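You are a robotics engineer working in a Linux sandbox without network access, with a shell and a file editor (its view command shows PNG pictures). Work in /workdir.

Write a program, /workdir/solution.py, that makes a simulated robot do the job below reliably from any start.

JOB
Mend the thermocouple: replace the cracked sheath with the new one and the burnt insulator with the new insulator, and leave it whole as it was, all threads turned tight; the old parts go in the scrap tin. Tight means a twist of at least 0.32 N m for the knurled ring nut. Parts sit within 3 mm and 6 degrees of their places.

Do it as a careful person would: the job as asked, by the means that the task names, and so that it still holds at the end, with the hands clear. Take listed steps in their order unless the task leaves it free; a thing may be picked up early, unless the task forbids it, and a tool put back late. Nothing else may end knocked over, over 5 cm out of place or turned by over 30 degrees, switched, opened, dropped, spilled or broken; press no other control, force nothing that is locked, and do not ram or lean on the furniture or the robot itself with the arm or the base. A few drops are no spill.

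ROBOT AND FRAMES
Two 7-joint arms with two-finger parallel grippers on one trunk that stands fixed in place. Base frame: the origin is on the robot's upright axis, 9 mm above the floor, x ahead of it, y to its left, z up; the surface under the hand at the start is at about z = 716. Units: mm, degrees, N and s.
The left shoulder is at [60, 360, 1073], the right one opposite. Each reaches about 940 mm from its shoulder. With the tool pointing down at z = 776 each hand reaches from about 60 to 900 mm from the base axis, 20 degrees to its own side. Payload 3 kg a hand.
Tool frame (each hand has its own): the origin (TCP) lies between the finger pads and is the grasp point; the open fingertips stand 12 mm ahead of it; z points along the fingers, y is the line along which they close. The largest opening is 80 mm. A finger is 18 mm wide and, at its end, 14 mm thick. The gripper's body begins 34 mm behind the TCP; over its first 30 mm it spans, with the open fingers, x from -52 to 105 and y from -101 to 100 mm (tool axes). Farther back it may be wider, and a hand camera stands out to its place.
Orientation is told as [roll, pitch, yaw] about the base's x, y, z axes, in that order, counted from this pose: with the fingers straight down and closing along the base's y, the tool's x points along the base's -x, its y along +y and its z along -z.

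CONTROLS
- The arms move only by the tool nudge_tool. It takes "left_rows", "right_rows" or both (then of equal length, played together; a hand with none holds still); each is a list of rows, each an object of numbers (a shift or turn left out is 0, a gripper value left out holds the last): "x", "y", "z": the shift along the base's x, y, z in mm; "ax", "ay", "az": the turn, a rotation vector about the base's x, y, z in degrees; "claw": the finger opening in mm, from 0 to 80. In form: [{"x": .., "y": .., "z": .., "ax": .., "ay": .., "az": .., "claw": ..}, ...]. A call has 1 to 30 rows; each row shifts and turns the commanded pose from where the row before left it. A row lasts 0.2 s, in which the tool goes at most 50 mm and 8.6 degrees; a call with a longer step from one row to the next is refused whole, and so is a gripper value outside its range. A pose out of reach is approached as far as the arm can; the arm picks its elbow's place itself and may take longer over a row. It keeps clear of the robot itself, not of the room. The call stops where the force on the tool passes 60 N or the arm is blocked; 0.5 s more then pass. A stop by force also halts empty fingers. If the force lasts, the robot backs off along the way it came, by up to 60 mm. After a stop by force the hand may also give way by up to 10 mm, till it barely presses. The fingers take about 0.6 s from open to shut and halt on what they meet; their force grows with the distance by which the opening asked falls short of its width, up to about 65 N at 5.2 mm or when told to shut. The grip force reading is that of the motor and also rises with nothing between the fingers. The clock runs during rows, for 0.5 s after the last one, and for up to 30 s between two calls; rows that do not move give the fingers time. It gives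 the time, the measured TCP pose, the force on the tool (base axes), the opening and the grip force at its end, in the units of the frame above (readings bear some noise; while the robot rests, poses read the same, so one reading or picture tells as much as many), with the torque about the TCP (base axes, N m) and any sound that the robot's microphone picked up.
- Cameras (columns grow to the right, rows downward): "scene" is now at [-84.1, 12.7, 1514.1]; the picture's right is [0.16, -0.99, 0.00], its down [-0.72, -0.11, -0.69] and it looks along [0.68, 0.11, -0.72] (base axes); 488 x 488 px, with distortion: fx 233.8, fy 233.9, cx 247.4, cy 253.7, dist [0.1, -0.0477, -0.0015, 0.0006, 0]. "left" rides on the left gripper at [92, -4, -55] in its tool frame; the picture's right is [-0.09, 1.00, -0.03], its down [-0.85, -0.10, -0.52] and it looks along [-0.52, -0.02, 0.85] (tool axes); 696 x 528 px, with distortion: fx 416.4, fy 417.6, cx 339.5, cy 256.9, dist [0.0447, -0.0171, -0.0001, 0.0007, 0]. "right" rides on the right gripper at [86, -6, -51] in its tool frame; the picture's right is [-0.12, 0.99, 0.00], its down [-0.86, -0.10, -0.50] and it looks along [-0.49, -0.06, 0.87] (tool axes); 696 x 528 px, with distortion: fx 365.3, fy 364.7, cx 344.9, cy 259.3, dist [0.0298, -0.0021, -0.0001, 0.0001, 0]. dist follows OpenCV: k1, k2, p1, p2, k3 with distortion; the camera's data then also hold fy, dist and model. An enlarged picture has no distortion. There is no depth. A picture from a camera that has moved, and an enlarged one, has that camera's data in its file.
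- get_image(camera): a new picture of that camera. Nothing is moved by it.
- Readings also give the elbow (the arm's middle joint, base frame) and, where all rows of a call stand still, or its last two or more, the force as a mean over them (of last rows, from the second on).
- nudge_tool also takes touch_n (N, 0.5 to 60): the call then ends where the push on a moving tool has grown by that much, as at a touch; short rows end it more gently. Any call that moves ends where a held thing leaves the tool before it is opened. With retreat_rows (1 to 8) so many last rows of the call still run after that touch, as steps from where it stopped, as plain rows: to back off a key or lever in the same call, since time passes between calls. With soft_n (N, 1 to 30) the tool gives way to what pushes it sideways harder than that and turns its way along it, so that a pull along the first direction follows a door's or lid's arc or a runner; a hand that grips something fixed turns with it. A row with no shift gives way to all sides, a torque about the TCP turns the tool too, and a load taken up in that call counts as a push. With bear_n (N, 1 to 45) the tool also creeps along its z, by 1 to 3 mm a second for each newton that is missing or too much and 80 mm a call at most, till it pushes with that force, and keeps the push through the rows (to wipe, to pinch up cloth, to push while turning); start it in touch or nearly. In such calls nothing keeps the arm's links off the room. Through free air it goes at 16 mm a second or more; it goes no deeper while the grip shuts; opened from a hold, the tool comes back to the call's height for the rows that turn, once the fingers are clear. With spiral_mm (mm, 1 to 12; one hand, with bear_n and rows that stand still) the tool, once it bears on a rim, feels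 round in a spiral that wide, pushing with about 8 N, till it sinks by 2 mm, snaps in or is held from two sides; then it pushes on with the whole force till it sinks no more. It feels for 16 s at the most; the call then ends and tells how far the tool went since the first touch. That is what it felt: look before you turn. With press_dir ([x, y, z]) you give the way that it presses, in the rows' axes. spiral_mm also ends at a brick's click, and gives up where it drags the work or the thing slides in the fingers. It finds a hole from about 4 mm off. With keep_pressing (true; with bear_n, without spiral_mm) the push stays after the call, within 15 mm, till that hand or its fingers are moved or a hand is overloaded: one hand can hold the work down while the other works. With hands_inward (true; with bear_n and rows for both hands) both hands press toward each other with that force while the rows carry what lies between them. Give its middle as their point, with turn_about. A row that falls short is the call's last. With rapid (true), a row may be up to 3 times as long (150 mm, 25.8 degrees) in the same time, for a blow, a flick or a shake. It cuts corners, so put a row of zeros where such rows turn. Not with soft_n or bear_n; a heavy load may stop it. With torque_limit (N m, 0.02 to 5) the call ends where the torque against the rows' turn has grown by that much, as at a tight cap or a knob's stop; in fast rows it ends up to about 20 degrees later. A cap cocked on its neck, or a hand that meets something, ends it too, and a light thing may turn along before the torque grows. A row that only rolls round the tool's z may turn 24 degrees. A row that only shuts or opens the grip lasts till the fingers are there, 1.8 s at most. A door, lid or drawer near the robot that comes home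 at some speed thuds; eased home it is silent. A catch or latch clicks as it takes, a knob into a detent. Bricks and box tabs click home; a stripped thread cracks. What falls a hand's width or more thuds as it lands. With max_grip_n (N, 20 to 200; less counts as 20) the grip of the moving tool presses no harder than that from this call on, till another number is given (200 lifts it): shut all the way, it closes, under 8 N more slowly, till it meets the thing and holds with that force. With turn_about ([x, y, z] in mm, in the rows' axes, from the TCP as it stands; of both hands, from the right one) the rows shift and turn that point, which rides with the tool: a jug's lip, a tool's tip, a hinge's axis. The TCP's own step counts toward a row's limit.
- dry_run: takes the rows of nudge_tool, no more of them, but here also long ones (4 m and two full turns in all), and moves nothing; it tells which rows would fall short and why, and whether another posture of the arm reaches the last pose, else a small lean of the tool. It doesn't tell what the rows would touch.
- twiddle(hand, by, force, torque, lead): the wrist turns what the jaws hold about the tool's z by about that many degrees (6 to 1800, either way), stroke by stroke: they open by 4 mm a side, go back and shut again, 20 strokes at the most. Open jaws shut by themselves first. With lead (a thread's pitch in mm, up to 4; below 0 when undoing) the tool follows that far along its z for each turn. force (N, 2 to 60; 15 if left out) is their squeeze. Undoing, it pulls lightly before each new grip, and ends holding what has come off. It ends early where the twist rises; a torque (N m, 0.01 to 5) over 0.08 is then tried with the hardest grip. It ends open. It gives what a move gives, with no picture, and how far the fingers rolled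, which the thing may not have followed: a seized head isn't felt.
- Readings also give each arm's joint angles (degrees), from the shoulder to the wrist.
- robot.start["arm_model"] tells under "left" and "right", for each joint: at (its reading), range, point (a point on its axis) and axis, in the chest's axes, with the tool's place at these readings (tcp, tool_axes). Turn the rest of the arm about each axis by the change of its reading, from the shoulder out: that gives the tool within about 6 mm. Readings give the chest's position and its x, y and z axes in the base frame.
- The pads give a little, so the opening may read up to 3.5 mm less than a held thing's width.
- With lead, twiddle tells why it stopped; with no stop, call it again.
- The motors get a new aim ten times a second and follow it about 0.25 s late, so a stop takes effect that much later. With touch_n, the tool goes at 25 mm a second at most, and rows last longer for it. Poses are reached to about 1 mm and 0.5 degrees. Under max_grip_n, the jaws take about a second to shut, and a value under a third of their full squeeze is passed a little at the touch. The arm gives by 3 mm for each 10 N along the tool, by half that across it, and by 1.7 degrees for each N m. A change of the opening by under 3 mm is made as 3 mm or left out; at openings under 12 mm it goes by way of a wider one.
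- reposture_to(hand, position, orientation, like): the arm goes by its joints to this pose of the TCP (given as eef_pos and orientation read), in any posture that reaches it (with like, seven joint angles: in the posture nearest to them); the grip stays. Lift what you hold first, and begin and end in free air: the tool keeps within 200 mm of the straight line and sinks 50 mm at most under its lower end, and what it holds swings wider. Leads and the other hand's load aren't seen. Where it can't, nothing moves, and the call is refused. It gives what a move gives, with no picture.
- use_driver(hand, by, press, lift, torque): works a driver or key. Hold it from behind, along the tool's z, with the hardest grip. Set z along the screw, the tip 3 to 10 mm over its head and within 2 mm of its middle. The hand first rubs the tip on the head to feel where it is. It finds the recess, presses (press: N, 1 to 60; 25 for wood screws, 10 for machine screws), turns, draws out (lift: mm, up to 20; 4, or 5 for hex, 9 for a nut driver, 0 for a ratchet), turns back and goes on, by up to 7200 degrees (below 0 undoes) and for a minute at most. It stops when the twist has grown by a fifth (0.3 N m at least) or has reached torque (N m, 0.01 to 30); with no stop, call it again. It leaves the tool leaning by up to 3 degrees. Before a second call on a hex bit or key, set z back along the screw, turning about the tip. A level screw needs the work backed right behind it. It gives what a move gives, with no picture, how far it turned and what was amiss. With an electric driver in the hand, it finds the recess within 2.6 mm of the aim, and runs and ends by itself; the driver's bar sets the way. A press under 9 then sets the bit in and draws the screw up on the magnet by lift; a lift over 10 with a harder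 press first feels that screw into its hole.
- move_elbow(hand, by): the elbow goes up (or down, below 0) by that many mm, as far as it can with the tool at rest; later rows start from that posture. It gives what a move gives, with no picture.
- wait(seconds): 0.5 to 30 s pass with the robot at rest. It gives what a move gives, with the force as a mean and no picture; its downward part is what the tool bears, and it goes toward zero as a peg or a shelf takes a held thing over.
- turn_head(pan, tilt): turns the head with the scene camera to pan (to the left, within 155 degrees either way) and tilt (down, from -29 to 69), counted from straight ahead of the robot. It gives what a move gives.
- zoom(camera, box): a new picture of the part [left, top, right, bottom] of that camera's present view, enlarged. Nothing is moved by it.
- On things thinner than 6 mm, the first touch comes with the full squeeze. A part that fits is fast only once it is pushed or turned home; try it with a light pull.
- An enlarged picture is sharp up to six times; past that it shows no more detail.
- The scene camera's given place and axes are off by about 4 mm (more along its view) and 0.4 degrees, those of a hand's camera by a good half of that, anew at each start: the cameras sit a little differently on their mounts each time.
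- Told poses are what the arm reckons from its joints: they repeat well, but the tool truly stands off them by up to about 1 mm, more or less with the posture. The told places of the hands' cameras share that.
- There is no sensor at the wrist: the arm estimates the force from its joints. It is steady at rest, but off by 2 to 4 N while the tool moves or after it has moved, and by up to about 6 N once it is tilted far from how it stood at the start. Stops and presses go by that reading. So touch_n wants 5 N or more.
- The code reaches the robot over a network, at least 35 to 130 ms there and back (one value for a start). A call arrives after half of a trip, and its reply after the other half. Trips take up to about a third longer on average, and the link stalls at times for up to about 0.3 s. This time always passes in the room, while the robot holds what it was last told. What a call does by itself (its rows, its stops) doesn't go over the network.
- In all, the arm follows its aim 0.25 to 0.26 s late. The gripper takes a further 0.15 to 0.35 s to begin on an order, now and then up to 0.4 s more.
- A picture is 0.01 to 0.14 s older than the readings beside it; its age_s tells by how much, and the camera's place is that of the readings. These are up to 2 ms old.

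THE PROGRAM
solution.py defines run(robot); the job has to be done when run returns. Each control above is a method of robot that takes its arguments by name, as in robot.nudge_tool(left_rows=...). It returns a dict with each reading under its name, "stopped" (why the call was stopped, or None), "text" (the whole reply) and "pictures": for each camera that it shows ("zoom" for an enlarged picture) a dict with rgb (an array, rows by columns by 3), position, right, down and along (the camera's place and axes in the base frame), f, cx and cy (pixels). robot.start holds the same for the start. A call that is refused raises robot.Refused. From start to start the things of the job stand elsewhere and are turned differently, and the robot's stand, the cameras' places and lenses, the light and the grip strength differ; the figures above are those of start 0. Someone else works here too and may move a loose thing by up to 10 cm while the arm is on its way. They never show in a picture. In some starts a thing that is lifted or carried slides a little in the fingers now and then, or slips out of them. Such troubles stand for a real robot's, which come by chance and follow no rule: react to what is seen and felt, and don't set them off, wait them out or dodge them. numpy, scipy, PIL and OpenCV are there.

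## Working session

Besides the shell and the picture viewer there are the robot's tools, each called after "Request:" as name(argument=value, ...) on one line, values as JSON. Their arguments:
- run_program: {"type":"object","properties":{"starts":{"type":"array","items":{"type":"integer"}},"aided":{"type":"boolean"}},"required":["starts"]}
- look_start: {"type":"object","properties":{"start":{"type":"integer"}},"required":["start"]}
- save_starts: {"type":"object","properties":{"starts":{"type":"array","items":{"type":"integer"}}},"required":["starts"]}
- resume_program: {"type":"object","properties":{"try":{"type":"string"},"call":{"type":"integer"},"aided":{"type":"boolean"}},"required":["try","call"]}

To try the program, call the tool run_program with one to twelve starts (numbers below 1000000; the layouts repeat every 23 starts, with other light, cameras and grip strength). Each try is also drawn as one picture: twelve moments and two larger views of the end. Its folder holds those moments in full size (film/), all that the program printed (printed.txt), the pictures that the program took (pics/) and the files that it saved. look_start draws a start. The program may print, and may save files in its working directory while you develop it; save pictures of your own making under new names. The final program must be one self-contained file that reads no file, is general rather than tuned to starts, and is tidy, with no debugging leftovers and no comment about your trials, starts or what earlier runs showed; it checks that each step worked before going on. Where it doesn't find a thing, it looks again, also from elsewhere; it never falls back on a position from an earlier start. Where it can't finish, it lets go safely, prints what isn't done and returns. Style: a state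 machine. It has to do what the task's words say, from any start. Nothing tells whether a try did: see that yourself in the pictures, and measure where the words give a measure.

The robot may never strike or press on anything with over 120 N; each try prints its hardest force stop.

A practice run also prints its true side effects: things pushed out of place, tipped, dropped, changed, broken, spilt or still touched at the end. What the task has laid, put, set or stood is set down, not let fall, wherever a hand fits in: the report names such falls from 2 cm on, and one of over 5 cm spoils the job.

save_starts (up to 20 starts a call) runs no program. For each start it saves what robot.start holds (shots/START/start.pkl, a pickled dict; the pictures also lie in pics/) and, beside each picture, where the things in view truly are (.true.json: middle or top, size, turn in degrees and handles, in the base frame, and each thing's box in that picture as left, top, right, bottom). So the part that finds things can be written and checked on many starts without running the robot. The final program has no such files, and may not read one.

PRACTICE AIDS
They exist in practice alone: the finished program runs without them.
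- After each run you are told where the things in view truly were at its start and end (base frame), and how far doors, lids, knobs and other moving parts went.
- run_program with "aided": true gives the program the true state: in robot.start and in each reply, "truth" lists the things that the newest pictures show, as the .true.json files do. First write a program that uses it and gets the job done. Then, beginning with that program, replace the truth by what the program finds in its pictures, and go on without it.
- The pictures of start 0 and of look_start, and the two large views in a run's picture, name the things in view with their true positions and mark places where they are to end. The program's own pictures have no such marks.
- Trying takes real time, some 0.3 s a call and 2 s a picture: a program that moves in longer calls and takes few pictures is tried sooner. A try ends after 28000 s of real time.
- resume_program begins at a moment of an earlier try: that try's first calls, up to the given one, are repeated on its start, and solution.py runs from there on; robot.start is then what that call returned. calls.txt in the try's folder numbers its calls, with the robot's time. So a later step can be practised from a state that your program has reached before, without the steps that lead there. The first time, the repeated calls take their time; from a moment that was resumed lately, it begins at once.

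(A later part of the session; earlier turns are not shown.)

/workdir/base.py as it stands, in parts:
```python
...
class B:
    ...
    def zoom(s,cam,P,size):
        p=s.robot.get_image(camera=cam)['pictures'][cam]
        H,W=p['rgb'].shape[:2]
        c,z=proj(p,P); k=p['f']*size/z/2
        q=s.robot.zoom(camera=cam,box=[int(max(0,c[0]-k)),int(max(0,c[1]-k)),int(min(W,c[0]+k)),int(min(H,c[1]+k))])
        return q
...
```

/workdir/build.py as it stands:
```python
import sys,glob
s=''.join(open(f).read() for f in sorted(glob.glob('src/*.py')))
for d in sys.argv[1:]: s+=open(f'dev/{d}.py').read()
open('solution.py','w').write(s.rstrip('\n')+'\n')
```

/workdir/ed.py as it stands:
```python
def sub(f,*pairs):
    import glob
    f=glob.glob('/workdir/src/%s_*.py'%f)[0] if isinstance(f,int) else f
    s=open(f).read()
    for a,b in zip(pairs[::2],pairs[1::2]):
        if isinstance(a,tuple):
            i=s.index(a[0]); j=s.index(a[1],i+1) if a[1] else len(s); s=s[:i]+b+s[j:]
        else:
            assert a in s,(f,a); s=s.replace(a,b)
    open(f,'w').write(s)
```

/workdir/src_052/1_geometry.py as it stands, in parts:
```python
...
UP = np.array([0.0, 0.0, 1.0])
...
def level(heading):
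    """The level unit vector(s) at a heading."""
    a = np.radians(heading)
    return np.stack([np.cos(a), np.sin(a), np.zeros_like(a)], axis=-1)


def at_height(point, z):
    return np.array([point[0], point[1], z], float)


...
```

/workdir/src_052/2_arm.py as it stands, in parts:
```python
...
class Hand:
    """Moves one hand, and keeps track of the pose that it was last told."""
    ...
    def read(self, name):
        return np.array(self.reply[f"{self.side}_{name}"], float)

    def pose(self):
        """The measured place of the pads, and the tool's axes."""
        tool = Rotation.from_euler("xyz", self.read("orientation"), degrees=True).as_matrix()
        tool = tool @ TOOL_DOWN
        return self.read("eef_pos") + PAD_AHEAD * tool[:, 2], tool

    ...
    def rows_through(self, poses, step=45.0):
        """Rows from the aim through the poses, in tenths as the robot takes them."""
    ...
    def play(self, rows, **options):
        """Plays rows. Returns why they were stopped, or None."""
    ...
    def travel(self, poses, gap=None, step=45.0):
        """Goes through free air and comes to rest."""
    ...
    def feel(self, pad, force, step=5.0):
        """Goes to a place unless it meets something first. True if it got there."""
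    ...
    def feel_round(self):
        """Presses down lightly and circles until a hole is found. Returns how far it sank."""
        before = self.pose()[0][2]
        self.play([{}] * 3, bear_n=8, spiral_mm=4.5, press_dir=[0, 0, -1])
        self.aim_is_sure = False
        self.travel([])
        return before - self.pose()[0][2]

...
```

View /workdir/runs/052_start429/film.png

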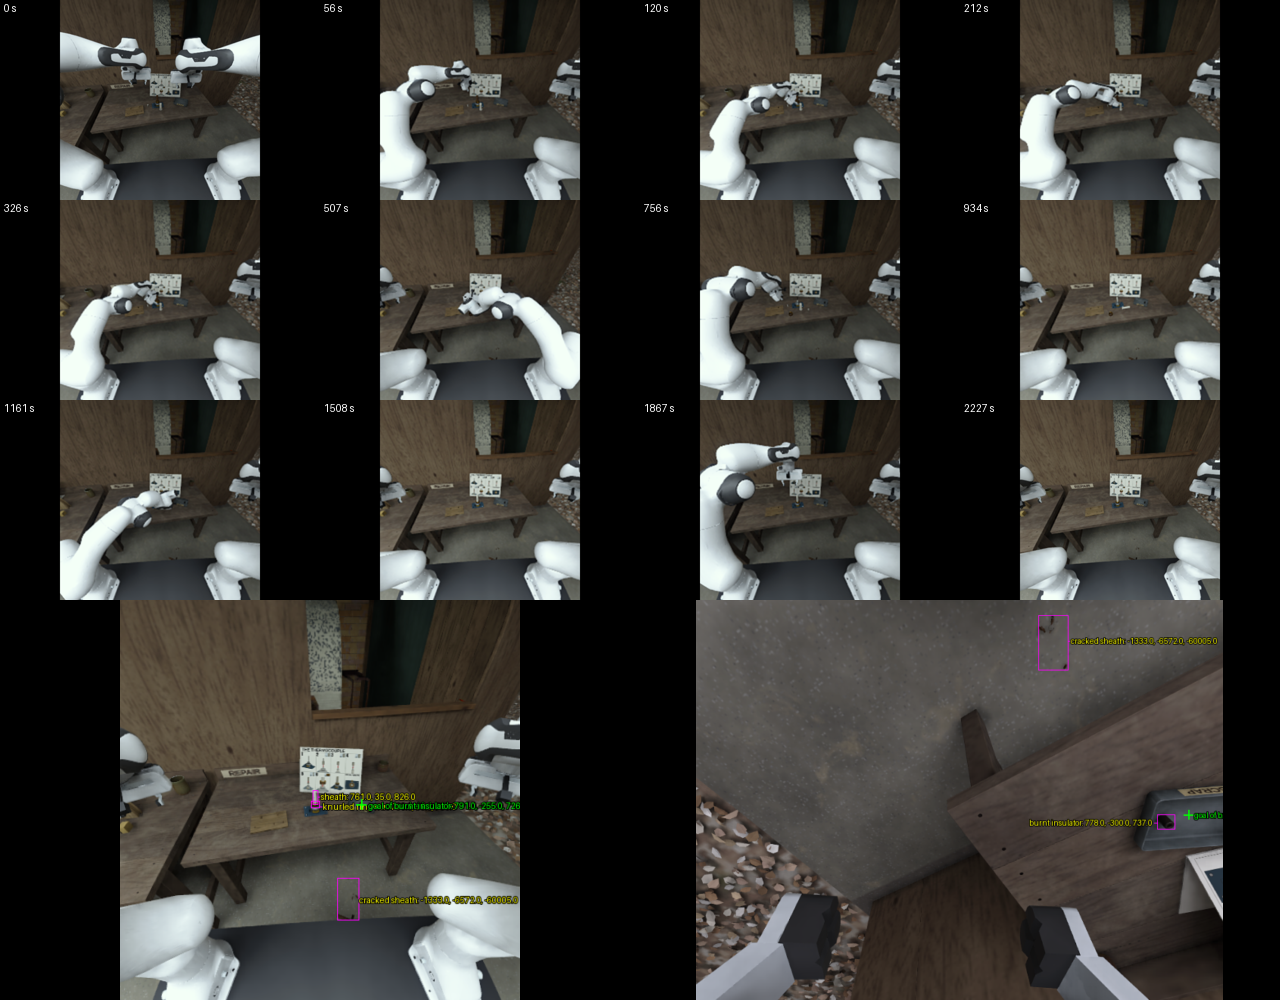

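```bash
cd /workdir; ls runs/052_start429 runs/052_start429/pics | head -60; cat show.py pics.py; grep -n "zoom\|get_image" runs/052_start429/calls.txt | head -30
```

```text
runs/052_start429:
calls.txt
film
film.png
pics
printed.txt
solution.py

runs/052_start429/pics:
000_left.json
000_left.png
000_right.json
000_right.png
000_scene.json
000_scene.png
003_right.json
003_right.png
006_right.json
006_right.png
008_right.json
008_right.png
012_left.json
012_left.png
014_left.json
014_left.png
016_left.json
016_left.png
022_zoom.json
022_zoom.png
026_zoom.json
026_zoom.png
032_zoom.json
032_zoom.png
036_zoom.json
036_zoom.png
037_left.json
037_left.png
041_zoom.json
041_zoom.png
042_left.json
042_left.png
045_zoom.json
045_zoom.png
046_left.json
046_left.png
051_zoom.json
051_zoom.png
056_zoom.json
056_zoom.png
1002_left.json
1002_left.png
1004_left.json
1004_left.png
1006_left.json
1006_left.png
1009_right.json
1009_right.png
1011_right.json
1011_right.png
1013_right.json
"""show.py run first last : calls with readings; pictures -> v/t.jpg"""
from off import *
d='runs/'+sys.argv[1]; a,b=int(sys.argv[2]),int(sys.argv[3]); names=sys.argv[4].split(',') if len(sys.argv)>4 else []
ims=[];lab=[];c=-1
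for n,k,r in records(d):
    if not isinstance(r,dict): print('refused',n,r); continue
    c+=1
    if not a<=c<=b: continue
    s='%d %s '%(c,n)
    side=None
    for sd in SIDES:
        if sd+'_rows' in k:
            side=sd; rows=k[sd+'_rows']
            s+='%s %d rows sum %s claw %s %s'%(sd[0],len(rows),np.round([sum(x.get(q,0) for x in rows) for q in('x','y','z','ax','ay','az')],1),[x['claw'] for x in rows if 'claw' in x],{q:v for q,v in k.items() if 'rows' not in q})
    if side: s+='\n     t%.0f %s %s F%s T%s gap %.1f %s'%(r['time_s'],r[side+'_eef_pos'],r[side+'_orientation'],r[side+'_wrist_force'],r[side+'_ft_torque'],r[side+'_finger_gap'],(r['stopped'] or '')[:70])
    else: s+=str(k)
    for q in r:
        if 'sound' in q or 'heard' in q: s+=' SOUND %s'%r[q]
    for t in r.get('truth') or []:
        if any(x in t['name'] for x in names) and r.get('pictures'): s+='\n        %s %s %s'%(t['name'],t.get('centre'),t.get('size'))
    print(s)
    for p in r.get('pictures',{}).values(): ims.append(np.clip(p['rgb']*1.3,0,255).astype(np.uint8)); lab.append(c)
if ims: mont(ims,min(len(ims),3 if len(ims)!=4 else 2),sc=0.8 if len(ims)<5 else 0.6,labels=lab)
# pics.py run a b [cols scale]: montage of the pictures taken between two calls
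from off import *
d='/workdir/runs/'+sys.argv[1]; a,b=int(sys.argv[2]),int(sys.argv[3]); c=-1; ims=[];L=[]
for n,k,r in records(d,False):
    if not isinstance(r,dict): continue
    c+=1
    if a<=c<=b and (n=='zoom' or n=='get_image' and 'all' in sys.argv):
        ims.append(cv2.imdecode(next(iter(r['pictures'].values()))['rgb'],1)[...,::-1]); L.append(c)
        print(c,[(t['name'],t['centre'],t['size']) for t in r.get('truth') or [] if 'centre' in t and t['name'] not in('leaflet','peg board','scrap tin')])
mont(ims,int(sys.argv[4]) if len(sys.argv)>4 else 3,'v/t.jpg',float(sys.argv[5]) if len(sys.argv)>5 else 0.6,L)
3:3 4.4 s get_image
5:5 6.4 s get_image
7:7 8.3 s get_image
10:10 12.8 s get_image
12:12 14.7 s get_image
14:14 17.3 s get_image
18:18 31.5 s zoom
21:21 38.0 s zoom
25:25 51.2 s zoom
28:28 57.4 s zoom
29:29 57.5 s get_image
32:32 65.1 s zoom
33:33 65.2 s get_image
35:35 70.8 s zoom
36:36 70.9 s get_image
39:39 91.6 s zoom
42:42 106.5 s zoom
234:234 410.4 s zoom
240:240 415.9 s zoom
248:248 431.1 s zoom
251:251 437.9 s zoom
256:256 450.4 s get_image
258:258 453.5 s get_image
260:260 456.6 s get_image
264:264 465.9 s get_image
266:266 469.0 s get_image
268:268 472.1 s get_image
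271:271 482.4 s zoom
286:286 522.6 s zoom
289:289 529.4 s zoom
```

```bash
cd /workdir && sed -n 215,300p runs/052_start429/calls.txt | tr '\n' ';'; ls runs/052_start429/pics/*.png | sed 's/.*\///' | sort -n | sed -n 15,45p | tr '\n' ' '; cat tile.py; cat dev/probe.py; cat dev/rec.py
```

```text
215 380.4 s nudge_tool;216 381.9 s nudge_tool;217 383.7 s nudge_tool;218 384.6 s nudge_tool;219 385.4 s nudge_tool;220 386.5 s nudge_tool;221 388.5 s nudge_tool;222 390.4 s nudge_tool;223 392.2 s nudge_tool;224 393.1 s nudge_tool;225 393.9 s nudge_tool;226 395.5 s nudge_tool;227 397.7 s nudge_tool;228 398.9 s nudge_tool;229 400.7 s nudge_tool;230 401.6 s nudge_tool;231 406.2 s nudge_tool;232 409.3 s nudge_tool;233 410.3 s move_elbow;234 410.4 s zoom;235 411.4 s nudge_tool;236 412.1 s nudge_tool;237 413.1 s nudge_tool;238 413.9 s nudge_tool;239 415.8 s nudge_tool;240 415.9 s zoom;241 416.9 s nudge_tool;242 420.1 s nudge_tool;243 421.1 s nudge_tool;244 422.2 s nudge_tool;245 423.0 s nudge_tool;246 429.9 s nudge_tool;247 431.0 s nudge_tool;248 431.1 s zoom;249 436.8 s nudge_tool;250 437.9 s move_elbow;251 437.9 s zoom;252 445.1 s nudge_tool;253 446.1 s move_elbow;254 449.1 s nudge_tool;255 450.3 s nudge_tool;256 450.4 s get_image;257 453.4 s nudge_tool;258 453.5 s get_image;259 456.5 s nudge_tool;260 456.6 s get_image;261 461.6 s nudge_tool;262 464.6 s nudge_tool;263 465.8 s nudge_tool;264 465.9 s get_image;265 468.9 s nudge_tool;266 469.0 s get_image;267 472.0 s nudge_tool;268 472.1 s get_image;269 481.1 s nudge_tool;270 482.3 s nudge_tool;271 482.4 s zoom;272 489.8 s nudge_tool;273 490.8 s move_elbow;274 497.4 s nudge_tool;275 499.4 s nudge_tool;276 500.6 s nudge_tool;277 502.9 s nudge_tool;278 504.1 s nudge_tool;279 505.3 s nudge_tool;280 506.3 s nudge_tool;281 507.0 s nudge_tool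;282 507.8 s nudge_tool;283 514.5 s nudge_tool;284 516.5 s nudge_tool;285 522.5 s nudge_tool;286 522.6 s zoom;287 528.3 s nudge_tool;288 529.4 s move_elbow;289 529.4 s zoom;290 536.6 s nudge_tool;291 537.9 s move_elbow;292 541.0 s nudge_tool;293 542.6 s nudge_tool;294 542.7 s get_image;295 545.7 s nudge_tool;296 545.8 s get_image;297 548.8 s nudge_tool;298 548.9 s get_image;299 553.9 s nudge_tool;300 556.9 s nudge_tool;041_zoom.png 042_left.png 045_zoom.png 046_left.png 051_zoom.png 056_zoom.png 272_zoom.png 278_zoom.png 287_zoom.png 290_zoom.png 295_right.png 298_right.png 300_right.png 304_left.png 306_left.png 308_left.png 312_zoom.png 328_zoom.png 331_zoom.png 337_right.png 339_right.png 341_right.png 345_left.png 347_left.png 349_left.png 353_right.png 355_right.png 357_right.png 360_left.png 362_left.png 364_left.png import sys,cv2,numpy as np
# tile.py out cols scale files...   (hand pictures are turned upright)
out,cols,sc=sys.argv[1],int(sys.argv[2]),float(sys.argv[3])
ims=[]
for f in sys.argv[4:]:
    im=cv2.imread(f)
    if im.shape[1]==696: im=im[::-1,::-1]
    im=cv2.resize(im,None,fx=sc,fy=sc,interpolation=cv2.INTER_AREA)
    cv2.putText(im,f.split('/')[-1][:-4],(3,14),0,0.45,(0,255,255),1)
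    ims.append(im)
H=max(i.shape[0] for i in ims);W=max(i.shape[1] for i in ims)
rows=(len(ims)+cols-1)//cols
o=np.zeros((rows*H,cols*W,3),np.uint8)
for k,i in enumerate(ims): o[k//cols*H:k//cols*H+i.shape[0],k%cols*W:k%cols*W+i.shape[1]]=i
cv2.imwrite(out,o)


def run(robot):
    np.set_printoptions(precision=1, suppress=True, linewidth=200)
    def say(tag, r):
        z = robot.zoom(camera='left', box=[110, 160, 590, 524])
        print(tag, r['left_eef_pos'], 'F', r['left_wrist_force'], 'gap', r['left_finger_gap'], (r.get('stopped') or '')[:30], [(t.get('centre'), t.get('size')) for t in z.get('truth') or [] if t['name'] == 'sheath'])
    say('start', robot.start)
    z = robot.start['left_eef_pos'][2]
    say('up', robot.nudge_tool(left_rows=[{'z': max(1050 - z, 0) / 6, 'claw': 60}] * 6))
    say('over', robot.reposture_to(hand='left', position=[794.5, 109.8, 1030], orientation=[-0.1, -0.4, -164.8]))
    for rows, opt in (([{'z': -40}] * 3 + [{}], {}), ([{'z': -5}] * 6, {'touch_n': 8}), ([{'claw': 0}], {}),
                      ([{'z': 5}] * 4, {'touch_n': 40}), ([{'z': -4}] * 10, {'touch_n': 12}), ([{'claw': 40}], {}), ([{'z': 10}] * 4, {})):
        say(str(rows[0]), robot.nudge_tool(left_rows=rows, **opt))

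# ---- development only
import pickle, time, traceback, zlib
class Rec:
    """Records every reply (pictures as PNG) so that a try can be replayed offline."""
    def __init__(s, robot):
        s._r = robot; s.Refused = robot.Refused; s.start = robot.start; s.n = s.t = 0
        s.f = open('rec.pkl', 'wb'); s._put('start', {}, robot.start); s.last = robot.start
    def _put(s, name, kw, r):
        if isinstance(r, dict):
            r = dict(r); r['pictures'] = {c: {**p, 'rgb': cv2.imencode('.png', p['rgb'][..., ::-1])[1]} for c, p in r.get('pictures', {}).items()}
        pickle.dump((name, kw, r), s.f); s.f.flush()
    def __getattr__(s, name):
        def call(**kw):
            try: r = getattr(s._r, name)(**kw)
            except s.Refused as e:
                s._put(name, kw, str(e)); print('REFUSED', name, e); raise
            s.n += 1; s._put(name, kw, r); s.last = r; s.t = r.get('time_s', s.t)
            if 'spiral_mm' in kw: s.spiral = ' | '.join(r['text'].split('head pan')[1].split('\n')[1:])
            return r
        return call
```

```bash
cd /workdir && P=runs/052_start429/pics; ./py tile.py v/t.jpg 3 0.75 $P/272_zoom.png $P/278_zoom.png $P/287_zoom.png $P/290_zoom.png $P/300_right.png $P/308_left.png
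```

```text
(no output)
```

View /workdir/v/t.jpg

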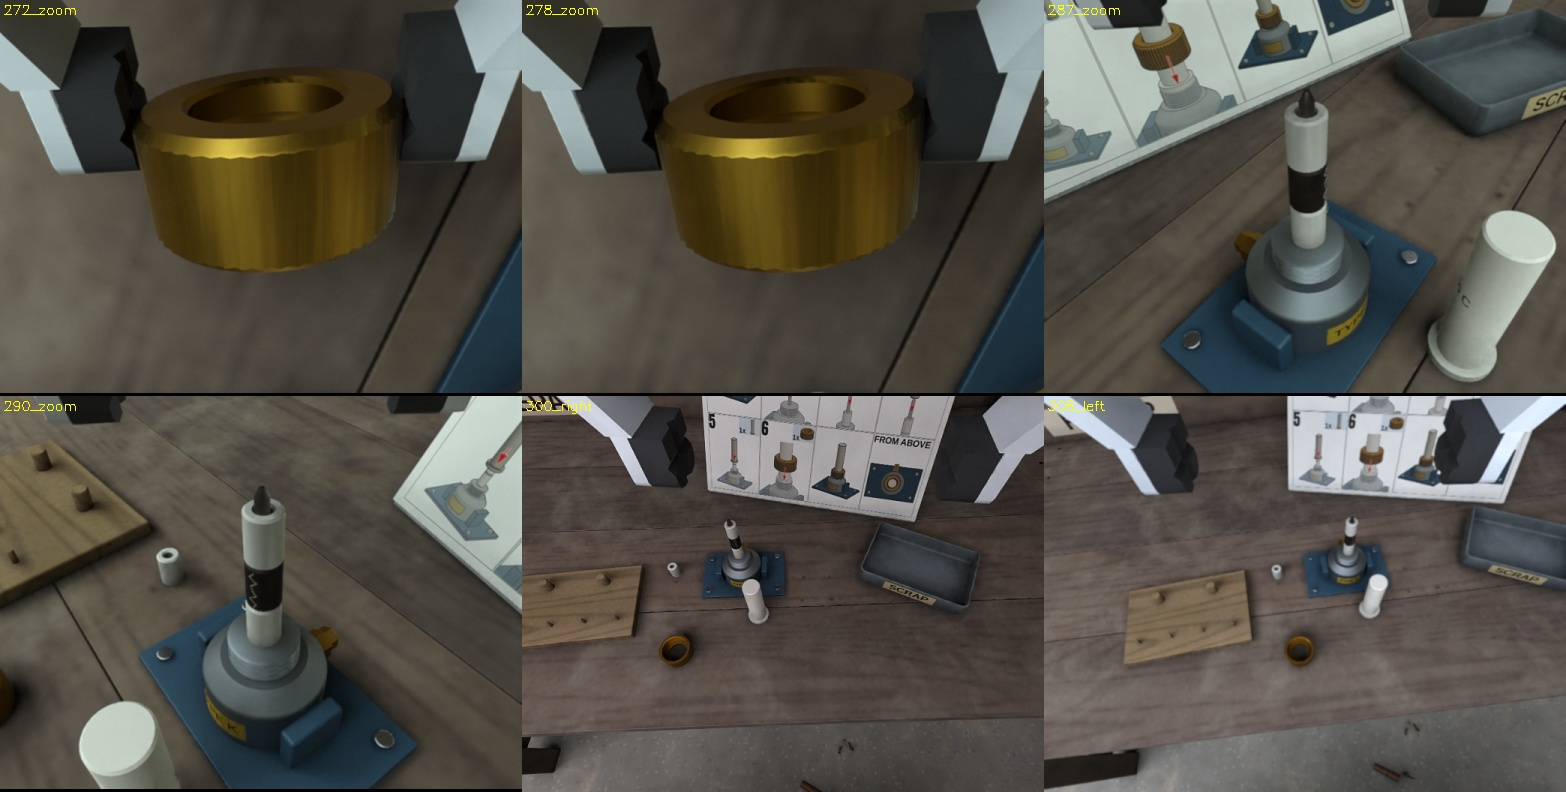

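```bash
cd /workdir && cat > dev/probe.py <<'EOF'


def run(robot):
    np.set_printoptions(precision=1, suppress=True, linewidth=200)
    def say(tag, r):
        z = robot.get_image(camera='left'); s = robot.zoom(camera='scene', box=[200, 170, 300, 270])
        print(tag, r['left_eef_pos'], r['left_orientation'], 'F', r['left_wrist_force'], 'T', r['left_ft_torque'], 'gap', r['left_finger_gap'], r['left_finger_force'], (r.get('stopped') or '')[:30], [(t['name'], t.get('centre'), t.get('size')) for t in z.get('truth') or [] if t['name'] in ('cracked sheath', 'knurled ring nut')])
    say('start', robot.start)
    print(robot.start['text'][-600:])
EOF
python build.py probe
```

```text
(no output)
```

Request:
resume_program(try="052_start429", call=231, aided=true)

```text
start 429: the program ran to its end; ended at 406 s after 2 calls; force stops 0; side effects: probe nut is still touched; picture: runs/053_start429/film.png
truly, at the start (base frame, mm): insulator middle [753.0, 153.0, 734.0], turned 11.0 degrees; sheath middle [687.0, 0.0, 768.0], turned 118.0 degrees; knurled ring nut middle [760.0, 35.0, 780.0], turned -83.0 degrees; cracked sheath middle [760.0, 35.0, 826.0], turned -83.0 degrees; scrap tin top [791.0, -255.0, 726.0], turned -110.0 degrees
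truly, at the end (base frame, mm): insulator middle [760.0, 36.0, 792.0], turned -83.0 degrees; insulator middle [753.0, 153.0, 734.0], turned 11.0 degrees; sheath middle [687.0, 0.0, 768.0], turned 118.0 degrees; knurled ring nut middle [762.0, 35.0, 888.0], turned -76.0 degrees; cracked sheath middle [760.0, 36.0, 857.0], turned -82.0 degrees; scrap tin top [791.0, -255.0, 726.0], turned -110.0 degrees; leaflet middle [1017.0, -72.0, 851.0], turned -97.0 degrees; peg board middle [675.0, 295.0, 737.0], turned -79.0 degrees; scrap tin middle [791.0, -255.0, 737.0], turned -110.0 degrees
start [759.9, 37.8, 894.3] [-0.3, 49.8, 114.9] F [-2.7, 0.7, -1.6] T [0.01, 0.04, 0.17] gap 44.2 51.6  [('knurled ring nut', [761.0, 35.0, 888.0], [45.0, 45.0, 21.0]), ('cracked sheath', [760.0, 36.0, 857.0], [33.0, 31.0, 92.0])]
: 51.6
left_joint angles: [5.3, 44.3, 22.0, 92.0, 64.8, 21.9, 74.9]
left_elbow: [330.9, 304.1, 1246.0]
right_eef_pos: [390.1, -550.0, 1113.4]
right_orientation: [0.0, 0.1, -29.8]
right_wrist_force: [-0.3, 0.8, 0.3]
right_ft_torque: [-0.16, -0.21, 0.01]
right_finger_gap: 60.1
right_finger_force: 0.0
right_joint angles: [-20.8, -31.7, -7.9, 143.0, -4.5, 68.6, 3.9]
right_elbow: [-34.0, -335.9, 1385.0]
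left joints allow a turn about the tool's z of: [360.0, -40.0]
chest position: [0.0, -0.1, 1073.1]
chest axes: [[1.0, 0.0, -0.0001], [0.0, 1.0, 0.0], [0.0001, 0.0, 1.0]]
head pan, tilt: [-2.8, 41.2]
```

```bash
cd /workdir && ls runs/053_start429/pics | tail; P=runs/053_start429/pics; ./py tile.py v/t.jpg 2 1.0 $(ls $P/*_left.png | tail -1) $(ls $P/*_zoom.png | tail -1)
```

```text
271_left.json
271_left.png
272_zoom.json
272_zoom.png
```

View /workdir/v/t.jpg

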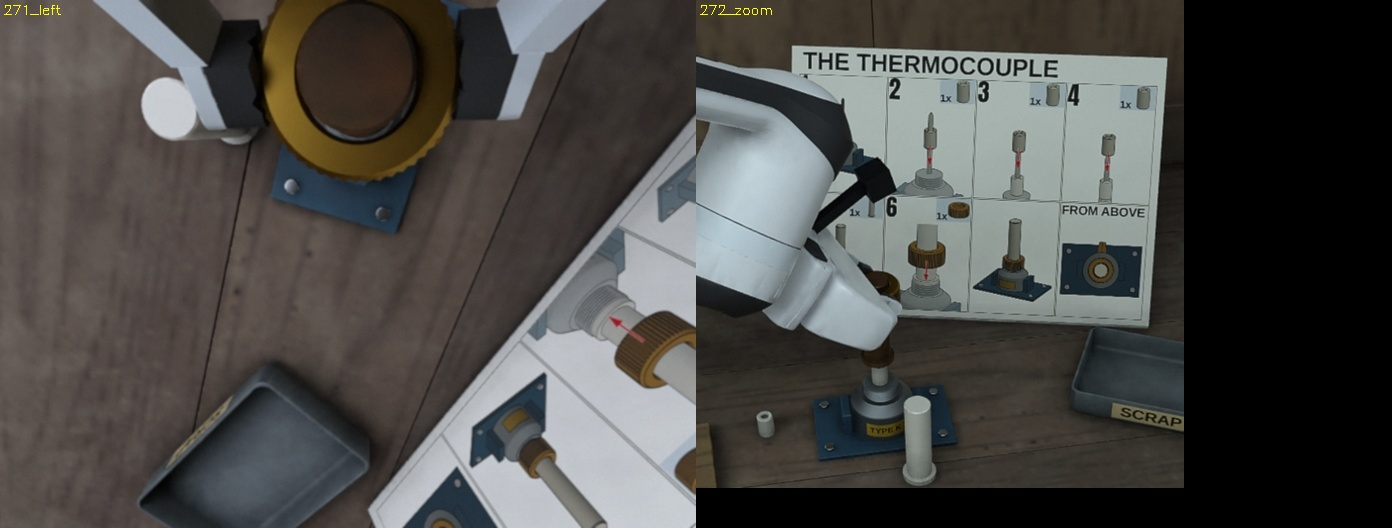

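```bash
cd /workdir && cat > dev/probe.py <<'EOF'


def run(robot):
    np.set_printoptions(precision=1, suppress=True, linewidth=200)
    def say(tag, r):
        z = robot.zoom(camera='left', box=[110, 160, 590, 524])
        print(tag, r['left_eef_pos'], 'F', r['left_wrist_force'], (r.get('stopped') or '')[:30], [(t['name'][:3], t.get('centre'), t.get('size')) for t in z.get('truth') or [] if t['name'] in ('cracked sheath', 'knurled ring nut')])
    say('start', robot.start)
    say('wait', robot.wait(seconds=3))
    for row in ({'x': 1}, {'x': -1}, {'y': 1}, {'y': -1}, {'y': -1}, {'y': 1}, {'x': -1}, {'x': -1}, {'x': 2}):
        say(str(row), robot.nudge_tool(left_rows=[row]))
EOF
python build.py probe
```

```text
(no output)
```

Request:
resume_program(try="052_start429", call=231, aided=true)

```text
start 429: the program ran to its end; ended at 418 s after 21 calls; force stops 0; side effects: probe nut is still touched; picture: runs/054_start429/film.png
truly, at the start (base frame, mm): insulator middle [753.0, 153.0, 734.0], turned 11.0 degrees; sheath middle [687.0, 0.0, 768.0], turned 118.0 degrees; knurled ring nut middle [760.0, 35.0, 780.0], turned -83.0 degrees; cracked sheath middle [760.0, 35.0, 826.0], turned -83.0 degrees; scrap tin top [791.0, -255.0, 726.0], turned -110.0 degrees
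truly, at the end (base frame, mm): sheath middle [687.0, 0.0, 768.0], turned 118.0 degrees; knurled ring nut middle [761.0, 35.0, 888.0], turned -76.0 degrees; cracked sheath middle [760.0, 36.0, 826.0], turned -83.0 degrees; scrap tin top [791.0, -255.0, 726.0], turned -110.0 degrees; leaflet middle [1017.0, -72.0, 851.0], turned -97.0 degrees; peg board middle [675.0, 295.0, 737.0], turned -79.0 degrees; scrap tin middle [791.0, -255.0, 737.0], turned -110.0 degrees
start [759.9, 37.8, 894.3] F [-2.7, 0.7, -1.6]  [('knu', [761.0, 35.0, 888.0], [45.0, 45.0, 21.0]), ('cra', [760.0, 36.0, 857.0], [33.0, 31.0, 92.0])]
wait [760.0, 38.1, 893.9] F [-2.6, 0.9, -1.6]  [('knu', [762.0, 35.0, 888.0], [45.0, 45.0, 21.0]), ('cra', [760.0, 36.0, 857.0], [33.0, 31.0, 92.0])]
{'x': 1} [760.0, 38.1, 893.9] F [-2.7, 0.9, -1.6]  [('knu', [762.0, 35.0, 888.0], [45.0, 45.0, 21.0]), ('cra', [760.0, 36.0, 857.0], [33.0, 31.0, 92.0])]
{'x': -1} [760.0, 38.1, 893.9] F [-2.7, 0.9, -1.6]  [('knu', [762.0, 35.0, 888.0], [45.0, 45.0, 21.0]), ('cra', [760.0, 36.0, 857.0], [33.0, 31.0, 92.0])]
{'y': 1} [759.2, 39.3, 894.7] F [-2.8, -0.1, -0.2]  [('knu', [761.0, 36.0, 888.0], [45.0, 45.0, 21.0]), ('cra', [760.0, 37.0, 858.0], [33.0, 31.0, 92.0])]
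{'y': -1} [759.4, 38.0, 894.3] F [-2.4, 0.5, 0.3]  [('knu', [761.0, 35.0, 888.0], [45.0, 45.0, 21.0]), ('cra', [760.0, 36.0, 826.0], [33.0, 31.0, 92.0])]
{'y': -1} [759.4, 36.9, 894.8] F [-2.9, 0.1, -0.3]  [('knu', [761.0, 34.0, 889.0], [45.0, 45.0, 21.0]), ('cra', [760.0, 36.0, 826.0], [33.0, 31.0, 92.0])]
{'y': 1} [759.5, 38.1, 894.9] F [-1.9, 0.2, -0.1]  [('knu', [761.0, 35.0, 888.0], [45.0, 45.0, 21.0]), ('cra', [760.0, 36.0, 826.0], [33.0, 31.0, 92.0])]
{'x': -1} [758.6, 38.2, 894.3] F [-1.4, 0.2, 0.8]  [('knu', [760.0, 35.0, 888.0], [45.0, 45.0, 21.0]), ('cra', [760.0, 36.0, 826.0], [33.0, 31.0, 92.0])]
{'x': -1} [757.7, 38.4, 894.1] F [-1.1, -0.3, 0.3]  [('knu', [759.0, 35.0, 888.0], [45.0, 45.0, 21.0]), ('cra', [760.0, 36.0, 826.0], [33.0, 31.0, 92.0])]
{'x': 2} [759.7, 37.9, 894.2] F [-0.6, 0.6, 0.5]  [('knu', [761.0, 35.0, 888.0], [45.0, 45.0, 21.0]), ('cra', [760.0, 36.0, 826.0], [33.0, 31.0, 92.0])]
```

```bash
cd /workdir; cat > /tmp/e.py <<'EOF'
from ed import sub
sub(2, '''    def shift(self, by, step=45.0):''', '''    def sway(self, heading):
        """Goes a little to and fro, along a heading and across it."""
        pad, tool = self.aim
        self.travel([(pad + reach * level(heading + angle), tool)
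                     for angle in (0, 90) for reach in (2, 0, -2, 0)])

    def shift(self, by, step=45.0):''')
EOF
./py /tmp/e.py
cat > dev/probe.py <<'EOF'


def run(robot):
    np.set_printoptions(precision=1, suppress=True, linewidth=200)
    h = Hand.__new__(Hand); h.robot, h.side, h.reply = robot, 'left', robot.start
    h.aim, h.aim_is_sure = h.pose(), True
    def z():
        r = robot.zoom(camera='left', box=[110, 160, 590, 524])
        return [t['centre'][2] - 826 for t in r['truth'] if t['name'] == 'cracked sheath'][0]
    p0, tool = h.aim
    for off in ((0, 0), (1.5, 0), (0, 1.5), (-1.5, 0), (0, -1.5), (1.5, 1.5), (-1.5, -1.5), (-1.5, 1.5), (2.5, 0), (0, -2.5)):
        h.travel([(p0 + [*off, 0], tool)]); s = str(off)
        for k in range(3):
            h.feel(h.aim[0] + 23 * UP, 45); a = z(); f = h.read('wrist_force')
            h.sway(45 * k); s += '  | %2.0f -> %2.0f F%s' % (a, z(), f[:2])
        print(s, h.aim[0] - p0)
        h.feel(at_height(h.aim[0], p0[2]), 30)
EOF
python build.py probe
```

```text
(no output)
```

Request:
resume_program(try="052_start429", call=230, aided=true)

```text
start 429: the program ran to its end; ended at 568 s after 140 calls; force stops 0; side effects: probe nut is still touched; picture: runs/055_start429/film.png
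truly, at the start (base frame, mm): insulator middle [753.0, 153.0, 734.0], turned 11.0 degrees; sheath middle [687.0, 0.0, 768.0], turned 118.0 degrees; knurled ring nut middle [760.0, 35.0, 780.0], turned -83.0 degrees; cracked sheath middle [760.0, 35.0, 826.0], turned -83.0 degrees; scrap tin top [791.0, -255.0, 726.0], turned -110.0 degrees
truly, at the end (base frame, mm): insulator middle [753.0, 153.0, 734.0], turned 11.0 degrees; sheath middle [687.0, 0.0, 768.0], turned 118.0 degrees; knurled ring nut middle [762.0, 33.0, 790.0], turned -76.0 degrees; cracked sheath middle [761.0, 34.0, 826.0], turned -81.0 degrees; scrap tin top [791.0, -255.0, 726.0], turned -110.0 degrees; leaflet middle [1017.0, -72.0, 851.0], turned -97.0 degrees; peg board middle [675.0, 295.0, 737.0], turned -79.0 degrees; scrap tin middle [791.0, -255.0, 737.0], turned -110.0 degrees
(0, 0)  |  0 ->  0 F[-1.7  0.2]  |  0 ->  0 F[-1.9 -0.3]  |  0 ->  0 F[-3.  -0.8] [ 0.  0. 69.]
(1.5, 0)  |  0 ->  0 F[-2.2  1.9]  |  0 ->  0 F[-2.1  0.5]  |  2 ->  1 F[-1.4 -0.3] [ 1.5  0.  69. ]
(0, 1.5)  |  0 ->  0 F[-2.2 -0.4]  |  0 ->  0 F[-1.9 -0.2]  |  0 ->  0 F[-0.4 -1.3] [ 0.   1.5 69. ]
(-1.5, 0)  |  0 ->  0 F[-0.7  1.1]  |  0 ->  0 F[-1.3  0.4]  |  0 ->  0 F[-1.7  0. ] [-1.5  0.  69. ]
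(0, -1.5)  |  0 ->  0 F[-1.8  0.6]  |  0 ->  0 F[-0.6 -0.3]  |  0 ->  0 F[-1.9  1. ] [ 0.  -1.5 69. ]
(1.5, 1.5)  |  0 ->  0 F[-1.6  0. ]  |  0 ->  0 F[-1.6  0.6]  |  0 ->  0 F[-0.1  0. ] [ 1.5  1.5 69. ]
(-1.5, -1.5)  |  0 ->  0 F[-1.3 -0.5]  |  0 ->  0 F[-1.5 -0.8]  |  0 ->  0 F[-2.8  0.2] [-1.5 -1.5 69. ]
(-1.5, 1.5)  |  0 ->  0 F[-1.7 -0.1]  |  0 ->  0 F[-1.1  0.1]  |  0 ->  0 F[-1.7  0.2] [-1.5  1.5 69. ]
(2.5, 0)  |  0 ->  0 F[-1.9 -0.7]  |  0 ->  0 F[-1.5 -0.7]  |  1 ->  1 F[-0.4 -0.2] [ 2.5  0.  69. ]
(0, -2.5)  |  0 ->  0 F[-2.7 -0.2]  |  0 ->  0 F[-3.1  1.1]  |  1 ->  1 F[-2.3  1.5] [ 0.  -2.5 69. ]
```

```bash
cd /workdir && cat > dev/probe.py <<'EOF'


def run(robot):
    np.set_printoptions(precision=1, suppress=True, linewidth=200)
    h = Hand.__new__(Hand); h.robot, h.side, h.reply = robot, 'left', robot.start
    h.aim, h.aim_is_sure = h.pose(), True
    def z():
        r = robot.zoom(camera='left', box=[110, 160, 590, 524])
        return [t['centre'][2] - 826 for t in r['truth'] if t['name'] == 'cracked sheath'][0]
    p0, tool = h.aim
    for r in (1.5, 3):
      for a in range(0, 360, 30):
        off = r * level(a); s = '%s %s' % (r, a)
        h.travel([(p0 + 55 * UP, tool), (p0 + off + 55 * UP, tool)], step=5)
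        h.feel(p0 + off + 73 * UP, 45); c = z(); s += ' at73 %d F%s' % (c, h.read('wrist_force')[:2])
        if c >= 2:
            h.feel(p0 + off + 99 * UP, 45); s += ' top %d' % z()
            for k in range(3):
                h.sway(45 * k); c = z(); s += ' sway %d' % c
                if c < 2: break
            h.travel([(p0 + 99 * UP, tool)])
            for _ in range(3):
                if h.feel(at_height(h.aim[0], p0[2] + 60), 8): break
                h.feel_round()
            else:
                print(s, 'stuck'); return
        print(s)
EOF
python build.py probe
```

```text
(no output)
```

Request:
resume_program(try="052_start429", call=230, aided=true)

```text
start 429: the program ran to its end; ended at 678 s after 216 calls; force stops 0; side effects: probe nut is still touched; picture: runs/056_start429/film.png
truly, at the start (base frame, mm): insulator middle [753.0, 153.0, 734.0], turned 11.0 degrees; sheath middle [687.0, 0.0, 768.0], turned 118.0 degrees; knurled ring nut middle [760.0, 35.0, 780.0], turned -83.0 degrees; cracked sheath middle [760.0, 35.0, 826.0], turned -83.0 degrees; scrap tin top [791.0, -255.0, 726.0], turned -110.0 degrees
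truly, at the end (base frame, mm): sheath middle [687.0, 0.0, 768.0], turned 118.0 degrees; knurled ring nut middle [761.0, 35.0, 849.0], turned -78.0 degrees; cracked sheath middle [761.0, 34.0, 826.0], turned -84.0 degrees; scrap tin top [791.0, -255.0, 726.0], turned -110.0 degrees; leaflet middle [1017.0, -72.0, 851.0], turned -97.0 degrees; peg board middle [675.0, 295.0, 737.0], turned -79.0 degrees; scrap tin middle [791.0, -255.0, 737.0], turned -110.0 degrees
1.5 0 at73 5 F[-2.4  0.4] top 32 sway 32 sway 31 sway 32
1.5 30 at73 0 F[-2.1 -0.7]
1.5 60 at73 5 F[-1.5  1.2] top 32 sway 0
1.5 90 at73 0 F[-0.2  0.8]
1.5 120 at73 0 F[-1.7  1. ]
1.5 150 at73 0 F[-1.6  0.7]
1.5 180 at73 5 F[-0.2 -0.6] top 32 sway 0
1.5 210 at73 5 F[-3.  0.] top 32 sway 32 sway 32 sway 32
1.5 240 at73 5 F[-1.3 -0.2] top 32 sway 31 sway 32 sway 31
1.5 270 at73 5 F[-2.6  1. ] top 32 sway 32 sway 32 sway 31
1.5 300 at73 5 F[-1.1  0. ] top 32 sway 32 sway 31 sway 32
1.5 330 at73 6 F[ 0.1 -0.7] top 32 sway 31 sway 32 sway 32
3 0 at73 5 F[-0.9  0.6] top 32 sway 31 sway 0
3 30 at73 1 F[-1.5  0.3]
3 60 at73 1 F[-1.7  3. ]
3 90 at73 5 F[-1.5 -0.1] top 31 sway 0
3 120 at73 1 F[-0.4 -0.7]
3 150 at73 5 F[-2.2  0. ] top 31 sway 0
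3 180 at73 1 F[-1.3 -0.9]
3 210 at73 5 F[-2.4  0.8] top 0 sway 0
3 240 at73 6 F[-0.5 -0.1] top 32 sway 32 sway 32 sway 32
3 270 at73 5 F[-1.4  0. ] top 32 sway 31 sway 32 sway 31
3 300 at73 6 F[-2.1 -0.5] top 31 sway 31 sway 31 sway 31
3 330 at73 5 F[-0.7 -0.7] top 31 sway 31 sway 31 sway 31
```

```bash
cd /workdir; cat > dev/probe.py <<'EOF'


def run(robot):
    np.set_printoptions(precision=1, suppress=True, linewidth=200)
    h = Hand.__new__(Hand); h.robot, h.side, h.reply = robot, 'left', robot.start
    h.aim, h.aim_is_sure = h.pose(), True
    def z():
        r = robot.zoom(camera='left', box=[110, 160, 590, 524])
        return [t['centre'][2] - 826 for t in r['truth'] if t['name'] == 'cracked sheath'][0]
    p0, tool = h.aim
    for r in (1.5, 2.5):
      for n, a in enumerate((0, 60, 180, 210, 240, 270, 300, 330)):
        off = r * level(a); s = '%s %s' % (r, a)
        h.travel([(p0 + 55 * UP, tool), (p0 + off + 55 * UP, tool)], step=5)
        h.feel(p0 + off + 73 * UP, 45); c = z(); s += ' at73 %d' % c
        if c >= 2:
            top = p0 + off + 99 * UP
            h.feel(top, 45); c = z(); s += ' top %d' % c
            for k in (0, 180, 90, 270):
                if c < 2: break
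                b = a + (180, 90, 135, 45)[n % 4] + k; s += '\n      dir %3d:' % ((b - a) % 360)
                f0 = h.read('wrist_force')
                for d in (3, 5, 7, 9, 11):
                    h.travel([(top + d * level(b), tool)], step=2); c = z(); f = (h.read('wrist_force') - f0) @ level(b)
                    s += ' %d:%d(%.1fN)' % (d, c, f)
                    if c < 2 or abs(f) > 8: break
                h.travel([(top, tool)], step=3); c = z(); s += ' back %d' % c
            h.travel([(p0 + 99 * UP, tool)])
            for _ in range(3):
                if h.feel(at_height(h.aim[0], p0[2] + 60), 8): break
                h.feel_round()
            else:
                print(s, 'stuck'); return
        print(s)
EOF
python build.py probe
```

```text
(no output)
```

Request:
resume_program(try="052_start429", call=230, aided=true)

```text
start 429: the program ran to its end; ended at 518 s after 109 calls; force stops 0; side effects: probe nut is still touched; picture: runs/057_start429/film.png
truly, at the start (base frame, mm): insulator middle [753.0, 153.0, 734.0], turned 11.0 degrees; sheath middle [687.0, 0.0, 768.0], turned 118.0 degrees; knurled ring nut middle [760.0, 35.0, 780.0], turned -83.0 degrees; cracked sheath middle [760.0, 35.0, 826.0], turned -83.0 degrees; scrap tin top [791.0, -255.0, 726.0], turned -110.0 degrees
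truly, at the end (base frame, mm): sheath middle [687.0, 0.0, 768.0], turned 118.0 degrees; knurled ring nut middle [761.0, 35.0, 849.0], turned -76.0 degrees; cracked sheath middle [762.0, 35.0, 826.0], turned -99.0 degrees; scrap tin top [791.0, -255.0, 726.0], turned -110.0 degrees; leaflet middle [1017.0, -72.0, 851.0], turned -97.0 degrees; peg board middle [675.0, 295.0, 737.0], turned -79.0 degrees; scrap tin middle [791.0, -255.0, 737.0], turned -110.0 degrees
1.5 0 at73 5 top 31
      dir 180: 3:32(0.6N) 5:32(0.3N) 7:0(-0.3N) back 0
1.5 60 at73 5 top 32
      dir  90: 3:0(-0.7N) back 0
1.5 180 at73 0
1.5 210 at73 6 top 32
      dir  45: 3:32(-0.8N) 5:0(0.1N) back 0
1.5 240 at73 6 top 32
      dir 180: 3:32(-0.4N) 5:33(-0.7N) 7:0(-0.2N) back 0
1.5 270 at73 0
1.5 300 at73 0
1.5 330 at73 0
2.5 0 at73 1
2.5 60 at73 1
2.5 180 at73 0
2.5 210 at73 0
2.5 240 at73 0
2.5 270 at73 1
2.5 300 at73 5 top 31
      dir 135: 3:0(0.7N) back 0
2.5 330 at73 5 top 32
      dir  45: 3:0(0.0N) back 0
```

```bash
cd /workdir && ./sb 046 | cut -c1-170 | head -70
```

```text
--- runs/046_start10
#284 putting the cracked sheath into the tin: TEST dropped cracked sheath from 107
#317 putting the cracked sheath into the tin: TEST dropped cracked sheath from 68
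#434 threading on the new insulator and those above it: TEST dropped sound insulator from 89
#756 END DONE {'SCRAP_SHEATH': 2, 'RESTACK': 1} cpu 80
--- runs/046_start13
#302 taking off the insulators above the burnt one: TEST dropped sound insulator from 64
#349 putting the burnt insulator into the tin: TEST dropped burnt insulator from 94
#428 threading on the new insulator and those above it: TEST dropped sound insulator from 49
#765 END DONE {'UNSTACK': 1, 'SCRAP_INSULATOR': 1, 'RESTACK': 1} cpu 82
--- runs/046_start15
#240 taking off the insulators above the burnt one: TEST dropped sound insulator from 98
#329 threading on the new insulator and those above it: TEST dropped sound insulator from 55
#373 threading on the new insulator and those above it: TEST dropped sound insulator from 83
#658 END DONE {'UNSTACK': 1, 'RESTACK': 2} cpu 86
--- runs/046_start16
#159 putting the cracked sheath into the tin: TEST dropped cracked sheath from 106
#189 putting the cracked sheath into the tin: TEST dropped cracked sheath from 81
#255 putting the burnt insulator into the tin: TEST dropped burnt insulator from 78
#597 END DONE {'SCRAP_SHEATH': 2, 'SCRAP_INSULATOR': 1} cpu 74
--- runs/046_start17
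#277 taking the ring nut off: TEST dropped ring nut from 78
#328 putting the cracked sheath into the tin: TEST dropped cracked sheath from 88
#452 putting the ring nut back: TEST dropped ring nut from 97
#849 END DONE {'UNDO_NUT': 1, 'SCRAP_SHEATH': 1, 'FIT_NUT': 1} cpu 68
--- runs/046_start18
#273 putting the cracked sheath into the tin: the cracked sheath cannot be laid into the tin in this grip
#317 putting the cracked sheath into the tin: the cracked sheath has moved
#356 putting the cracked sheath into the tin: TEST dropped cracked sheath from 93
#402 putting the cracked sheath into the tin: the cracked sheath has moved
#441 putting the cracked sheath into the tin: TEST dropped cracked sheath from 41
#531 putting the burnt insulator into the tin: TEST dropped burnt insulator from 63
#676 putting the ring nut back: the ring nut is not where it was
#887 END DONE {'SCRAP_SHEATH': 5, 'SCRAP_INSULATOR': 1, 'FIT_NUT': 1} cpu 141
--- runs/046_start19
#256 putting the cracked sheath into the tin: TEST dropped cracked sheath from 55
#307 putting the burnt insulator into the tin: TEST dropped burnt insulator from 91
#372 threading on the new insulator and those above it: TEST dropped new insulator from 86
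#653 END DONE {'SCRAP_SHEATH': 1, 'SCRAP_INSULATOR': 1, 'RESTACK': 1} cpu 76
--- runs/046_start20
#365 taking the ring nut off: TEST dropped ring nut from 56
#473 threading on the new insulator and those above it: TEST dropped new insulator from 68
#554 putting on the new sheath: TEST dropped new sheath from 50
#616 putting the ring nut back: the left hand was stopped in row 5 (left hand): the held thing left the tool; the commanded pose is now the measured one
#922 END DONE {'UNDO_NUT': 1, 'RESTACK': 1, 'FIT_SHEATH': 1, 'FIT_NUT': 1} cpu 91
--- runs/046_start21
#212 putting the cracked sheath into the tin: TEST dropped cracked sheath from 58
#260 finding the burnt insulator: no insulator is clearly the burnt one
#279 finding the burnt insulator: no insulator is clearly the burnt one
#309 taking off the insulators above the burnt one: the jaws missed the sound insulator
#381 threading on the new insulator and those above it: TEST dropped sound insulator from 94
#421 threading on the new insulator and those above it: the sound insulator has moved
#449 threading on the new insulator and those above it: no hand has a way to move the sound insulator
#465 threading on the new insulator and those above it: no hand has a way to move the sound insulator
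#481 threading on the new insulator and those above it: no hand has a way to move the sound insulator
#498 threading on the new insulator and those above it: no hand has a way to move the sound insulator
#515 threading on the new insulator and those above it: no hand has a way to move the sound insulator
#531 threading on the new insulator and those above it: no hand has a way to move the sound insulator
#531 END GIVE_UP {'SCRAP_SHEATH': 1, 'READ_STACK': 2, 'UNSTACK': 1, 'RESTACK': 8} cpu 115
--- runs/046_start22
#203 putting the cracked sheath into the tin: TEST dropped cracked sheath from 68
#258 taking off the insulators above the burnt one: TEST dropped sound insulator from 86
#321 threading on the new insulator and those above it: TEST dropped new insulator from 93
#590 END DONE {'SCRAP_SHEATH': 1, 'UNSTACK': 1, 'RESTACK': 1} cpu 79
```

```bash
cd /workdir && grep -n "def sway" -A7 src/2_arm.py; cat > /tmp/e.py <<'EOF'
from ed import sub
sub(2, ('    def sway(self', '    def shift(self'), '''    def sway(self, reach):
        """Goes a little way out to all sides, and back. True if nothing hindered it."""
        pad, tool = self.aim
        poses = [(pad + reach * level(angle), tool) for angle in (0, 180, 90, 270)]
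        stopped = self.play(self.rows_through(poses, step=4), touch_n=10)
        self.travel([(pad, tool)], step=4)
        return not stopped

''')
EOF
./py /tmp/e.py
cat > dev/probe.py <<'EOF'


def run(robot):
    np.set_printoptions(precision=1, suppress=True, linewidth=200)
    h = Hand.__new__(Hand); h.robot, h.side, h.reply = robot, 'left', robot.start
    h.aim, h.aim_is_sure = h.pose(), True
    def z():
        r = robot.zoom(camera='left', box=[110, 160, 590, 524])
        return [t['centre'][2] - 826 for t in r['truth'] if t['name'] == 'cracked sheath'][0]
    p0, tool = h.aim; out = []
    for r in (1.5, 2.2, 3):
      for n, a in enumerate(range(0, 360, 25)):
        off = r * level(a); s = '%s/%s' % (r, a)
        h.travel([(p0 + 55 * UP, tool), (p0 + off + 55 * UP, tool)], step=5)
        h.feel(p0 + off + 73 * UP, 45); c = z()
        if c >= 2:
            h.feel(p0 + off + 99 * UP, 45); s += ' top %d' % z()
            s += ' %s %d' % (h.sway(9), z()); out.append(s)
            h.travel([(p0 + 99 * UP, tool)])
            for _ in range(4):
                if h.feel(at_height(h.aim[0], p0[2] + 60), 8): break
                h.feel_round()
            else:
                print('; '.join(out), 'stuck'); return
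    print('; '.join(out))
EOF
python build.py probe
```

```text
219:    def sway(self, heading):
220-        """Goes a little to and fro, along a heading and across it."""
221-        pad, tool = self.aim
222-        self.travel([(pad + reach * level(heading + angle), tool)
223-                     for angle in (0, 90) for reach in (2, 0, -2, 0)])
224-
225-    def shift(self, by, step=45.0):
226-        self.travel([(self.aim[0] + by, self.aim[1])], step=step)
```

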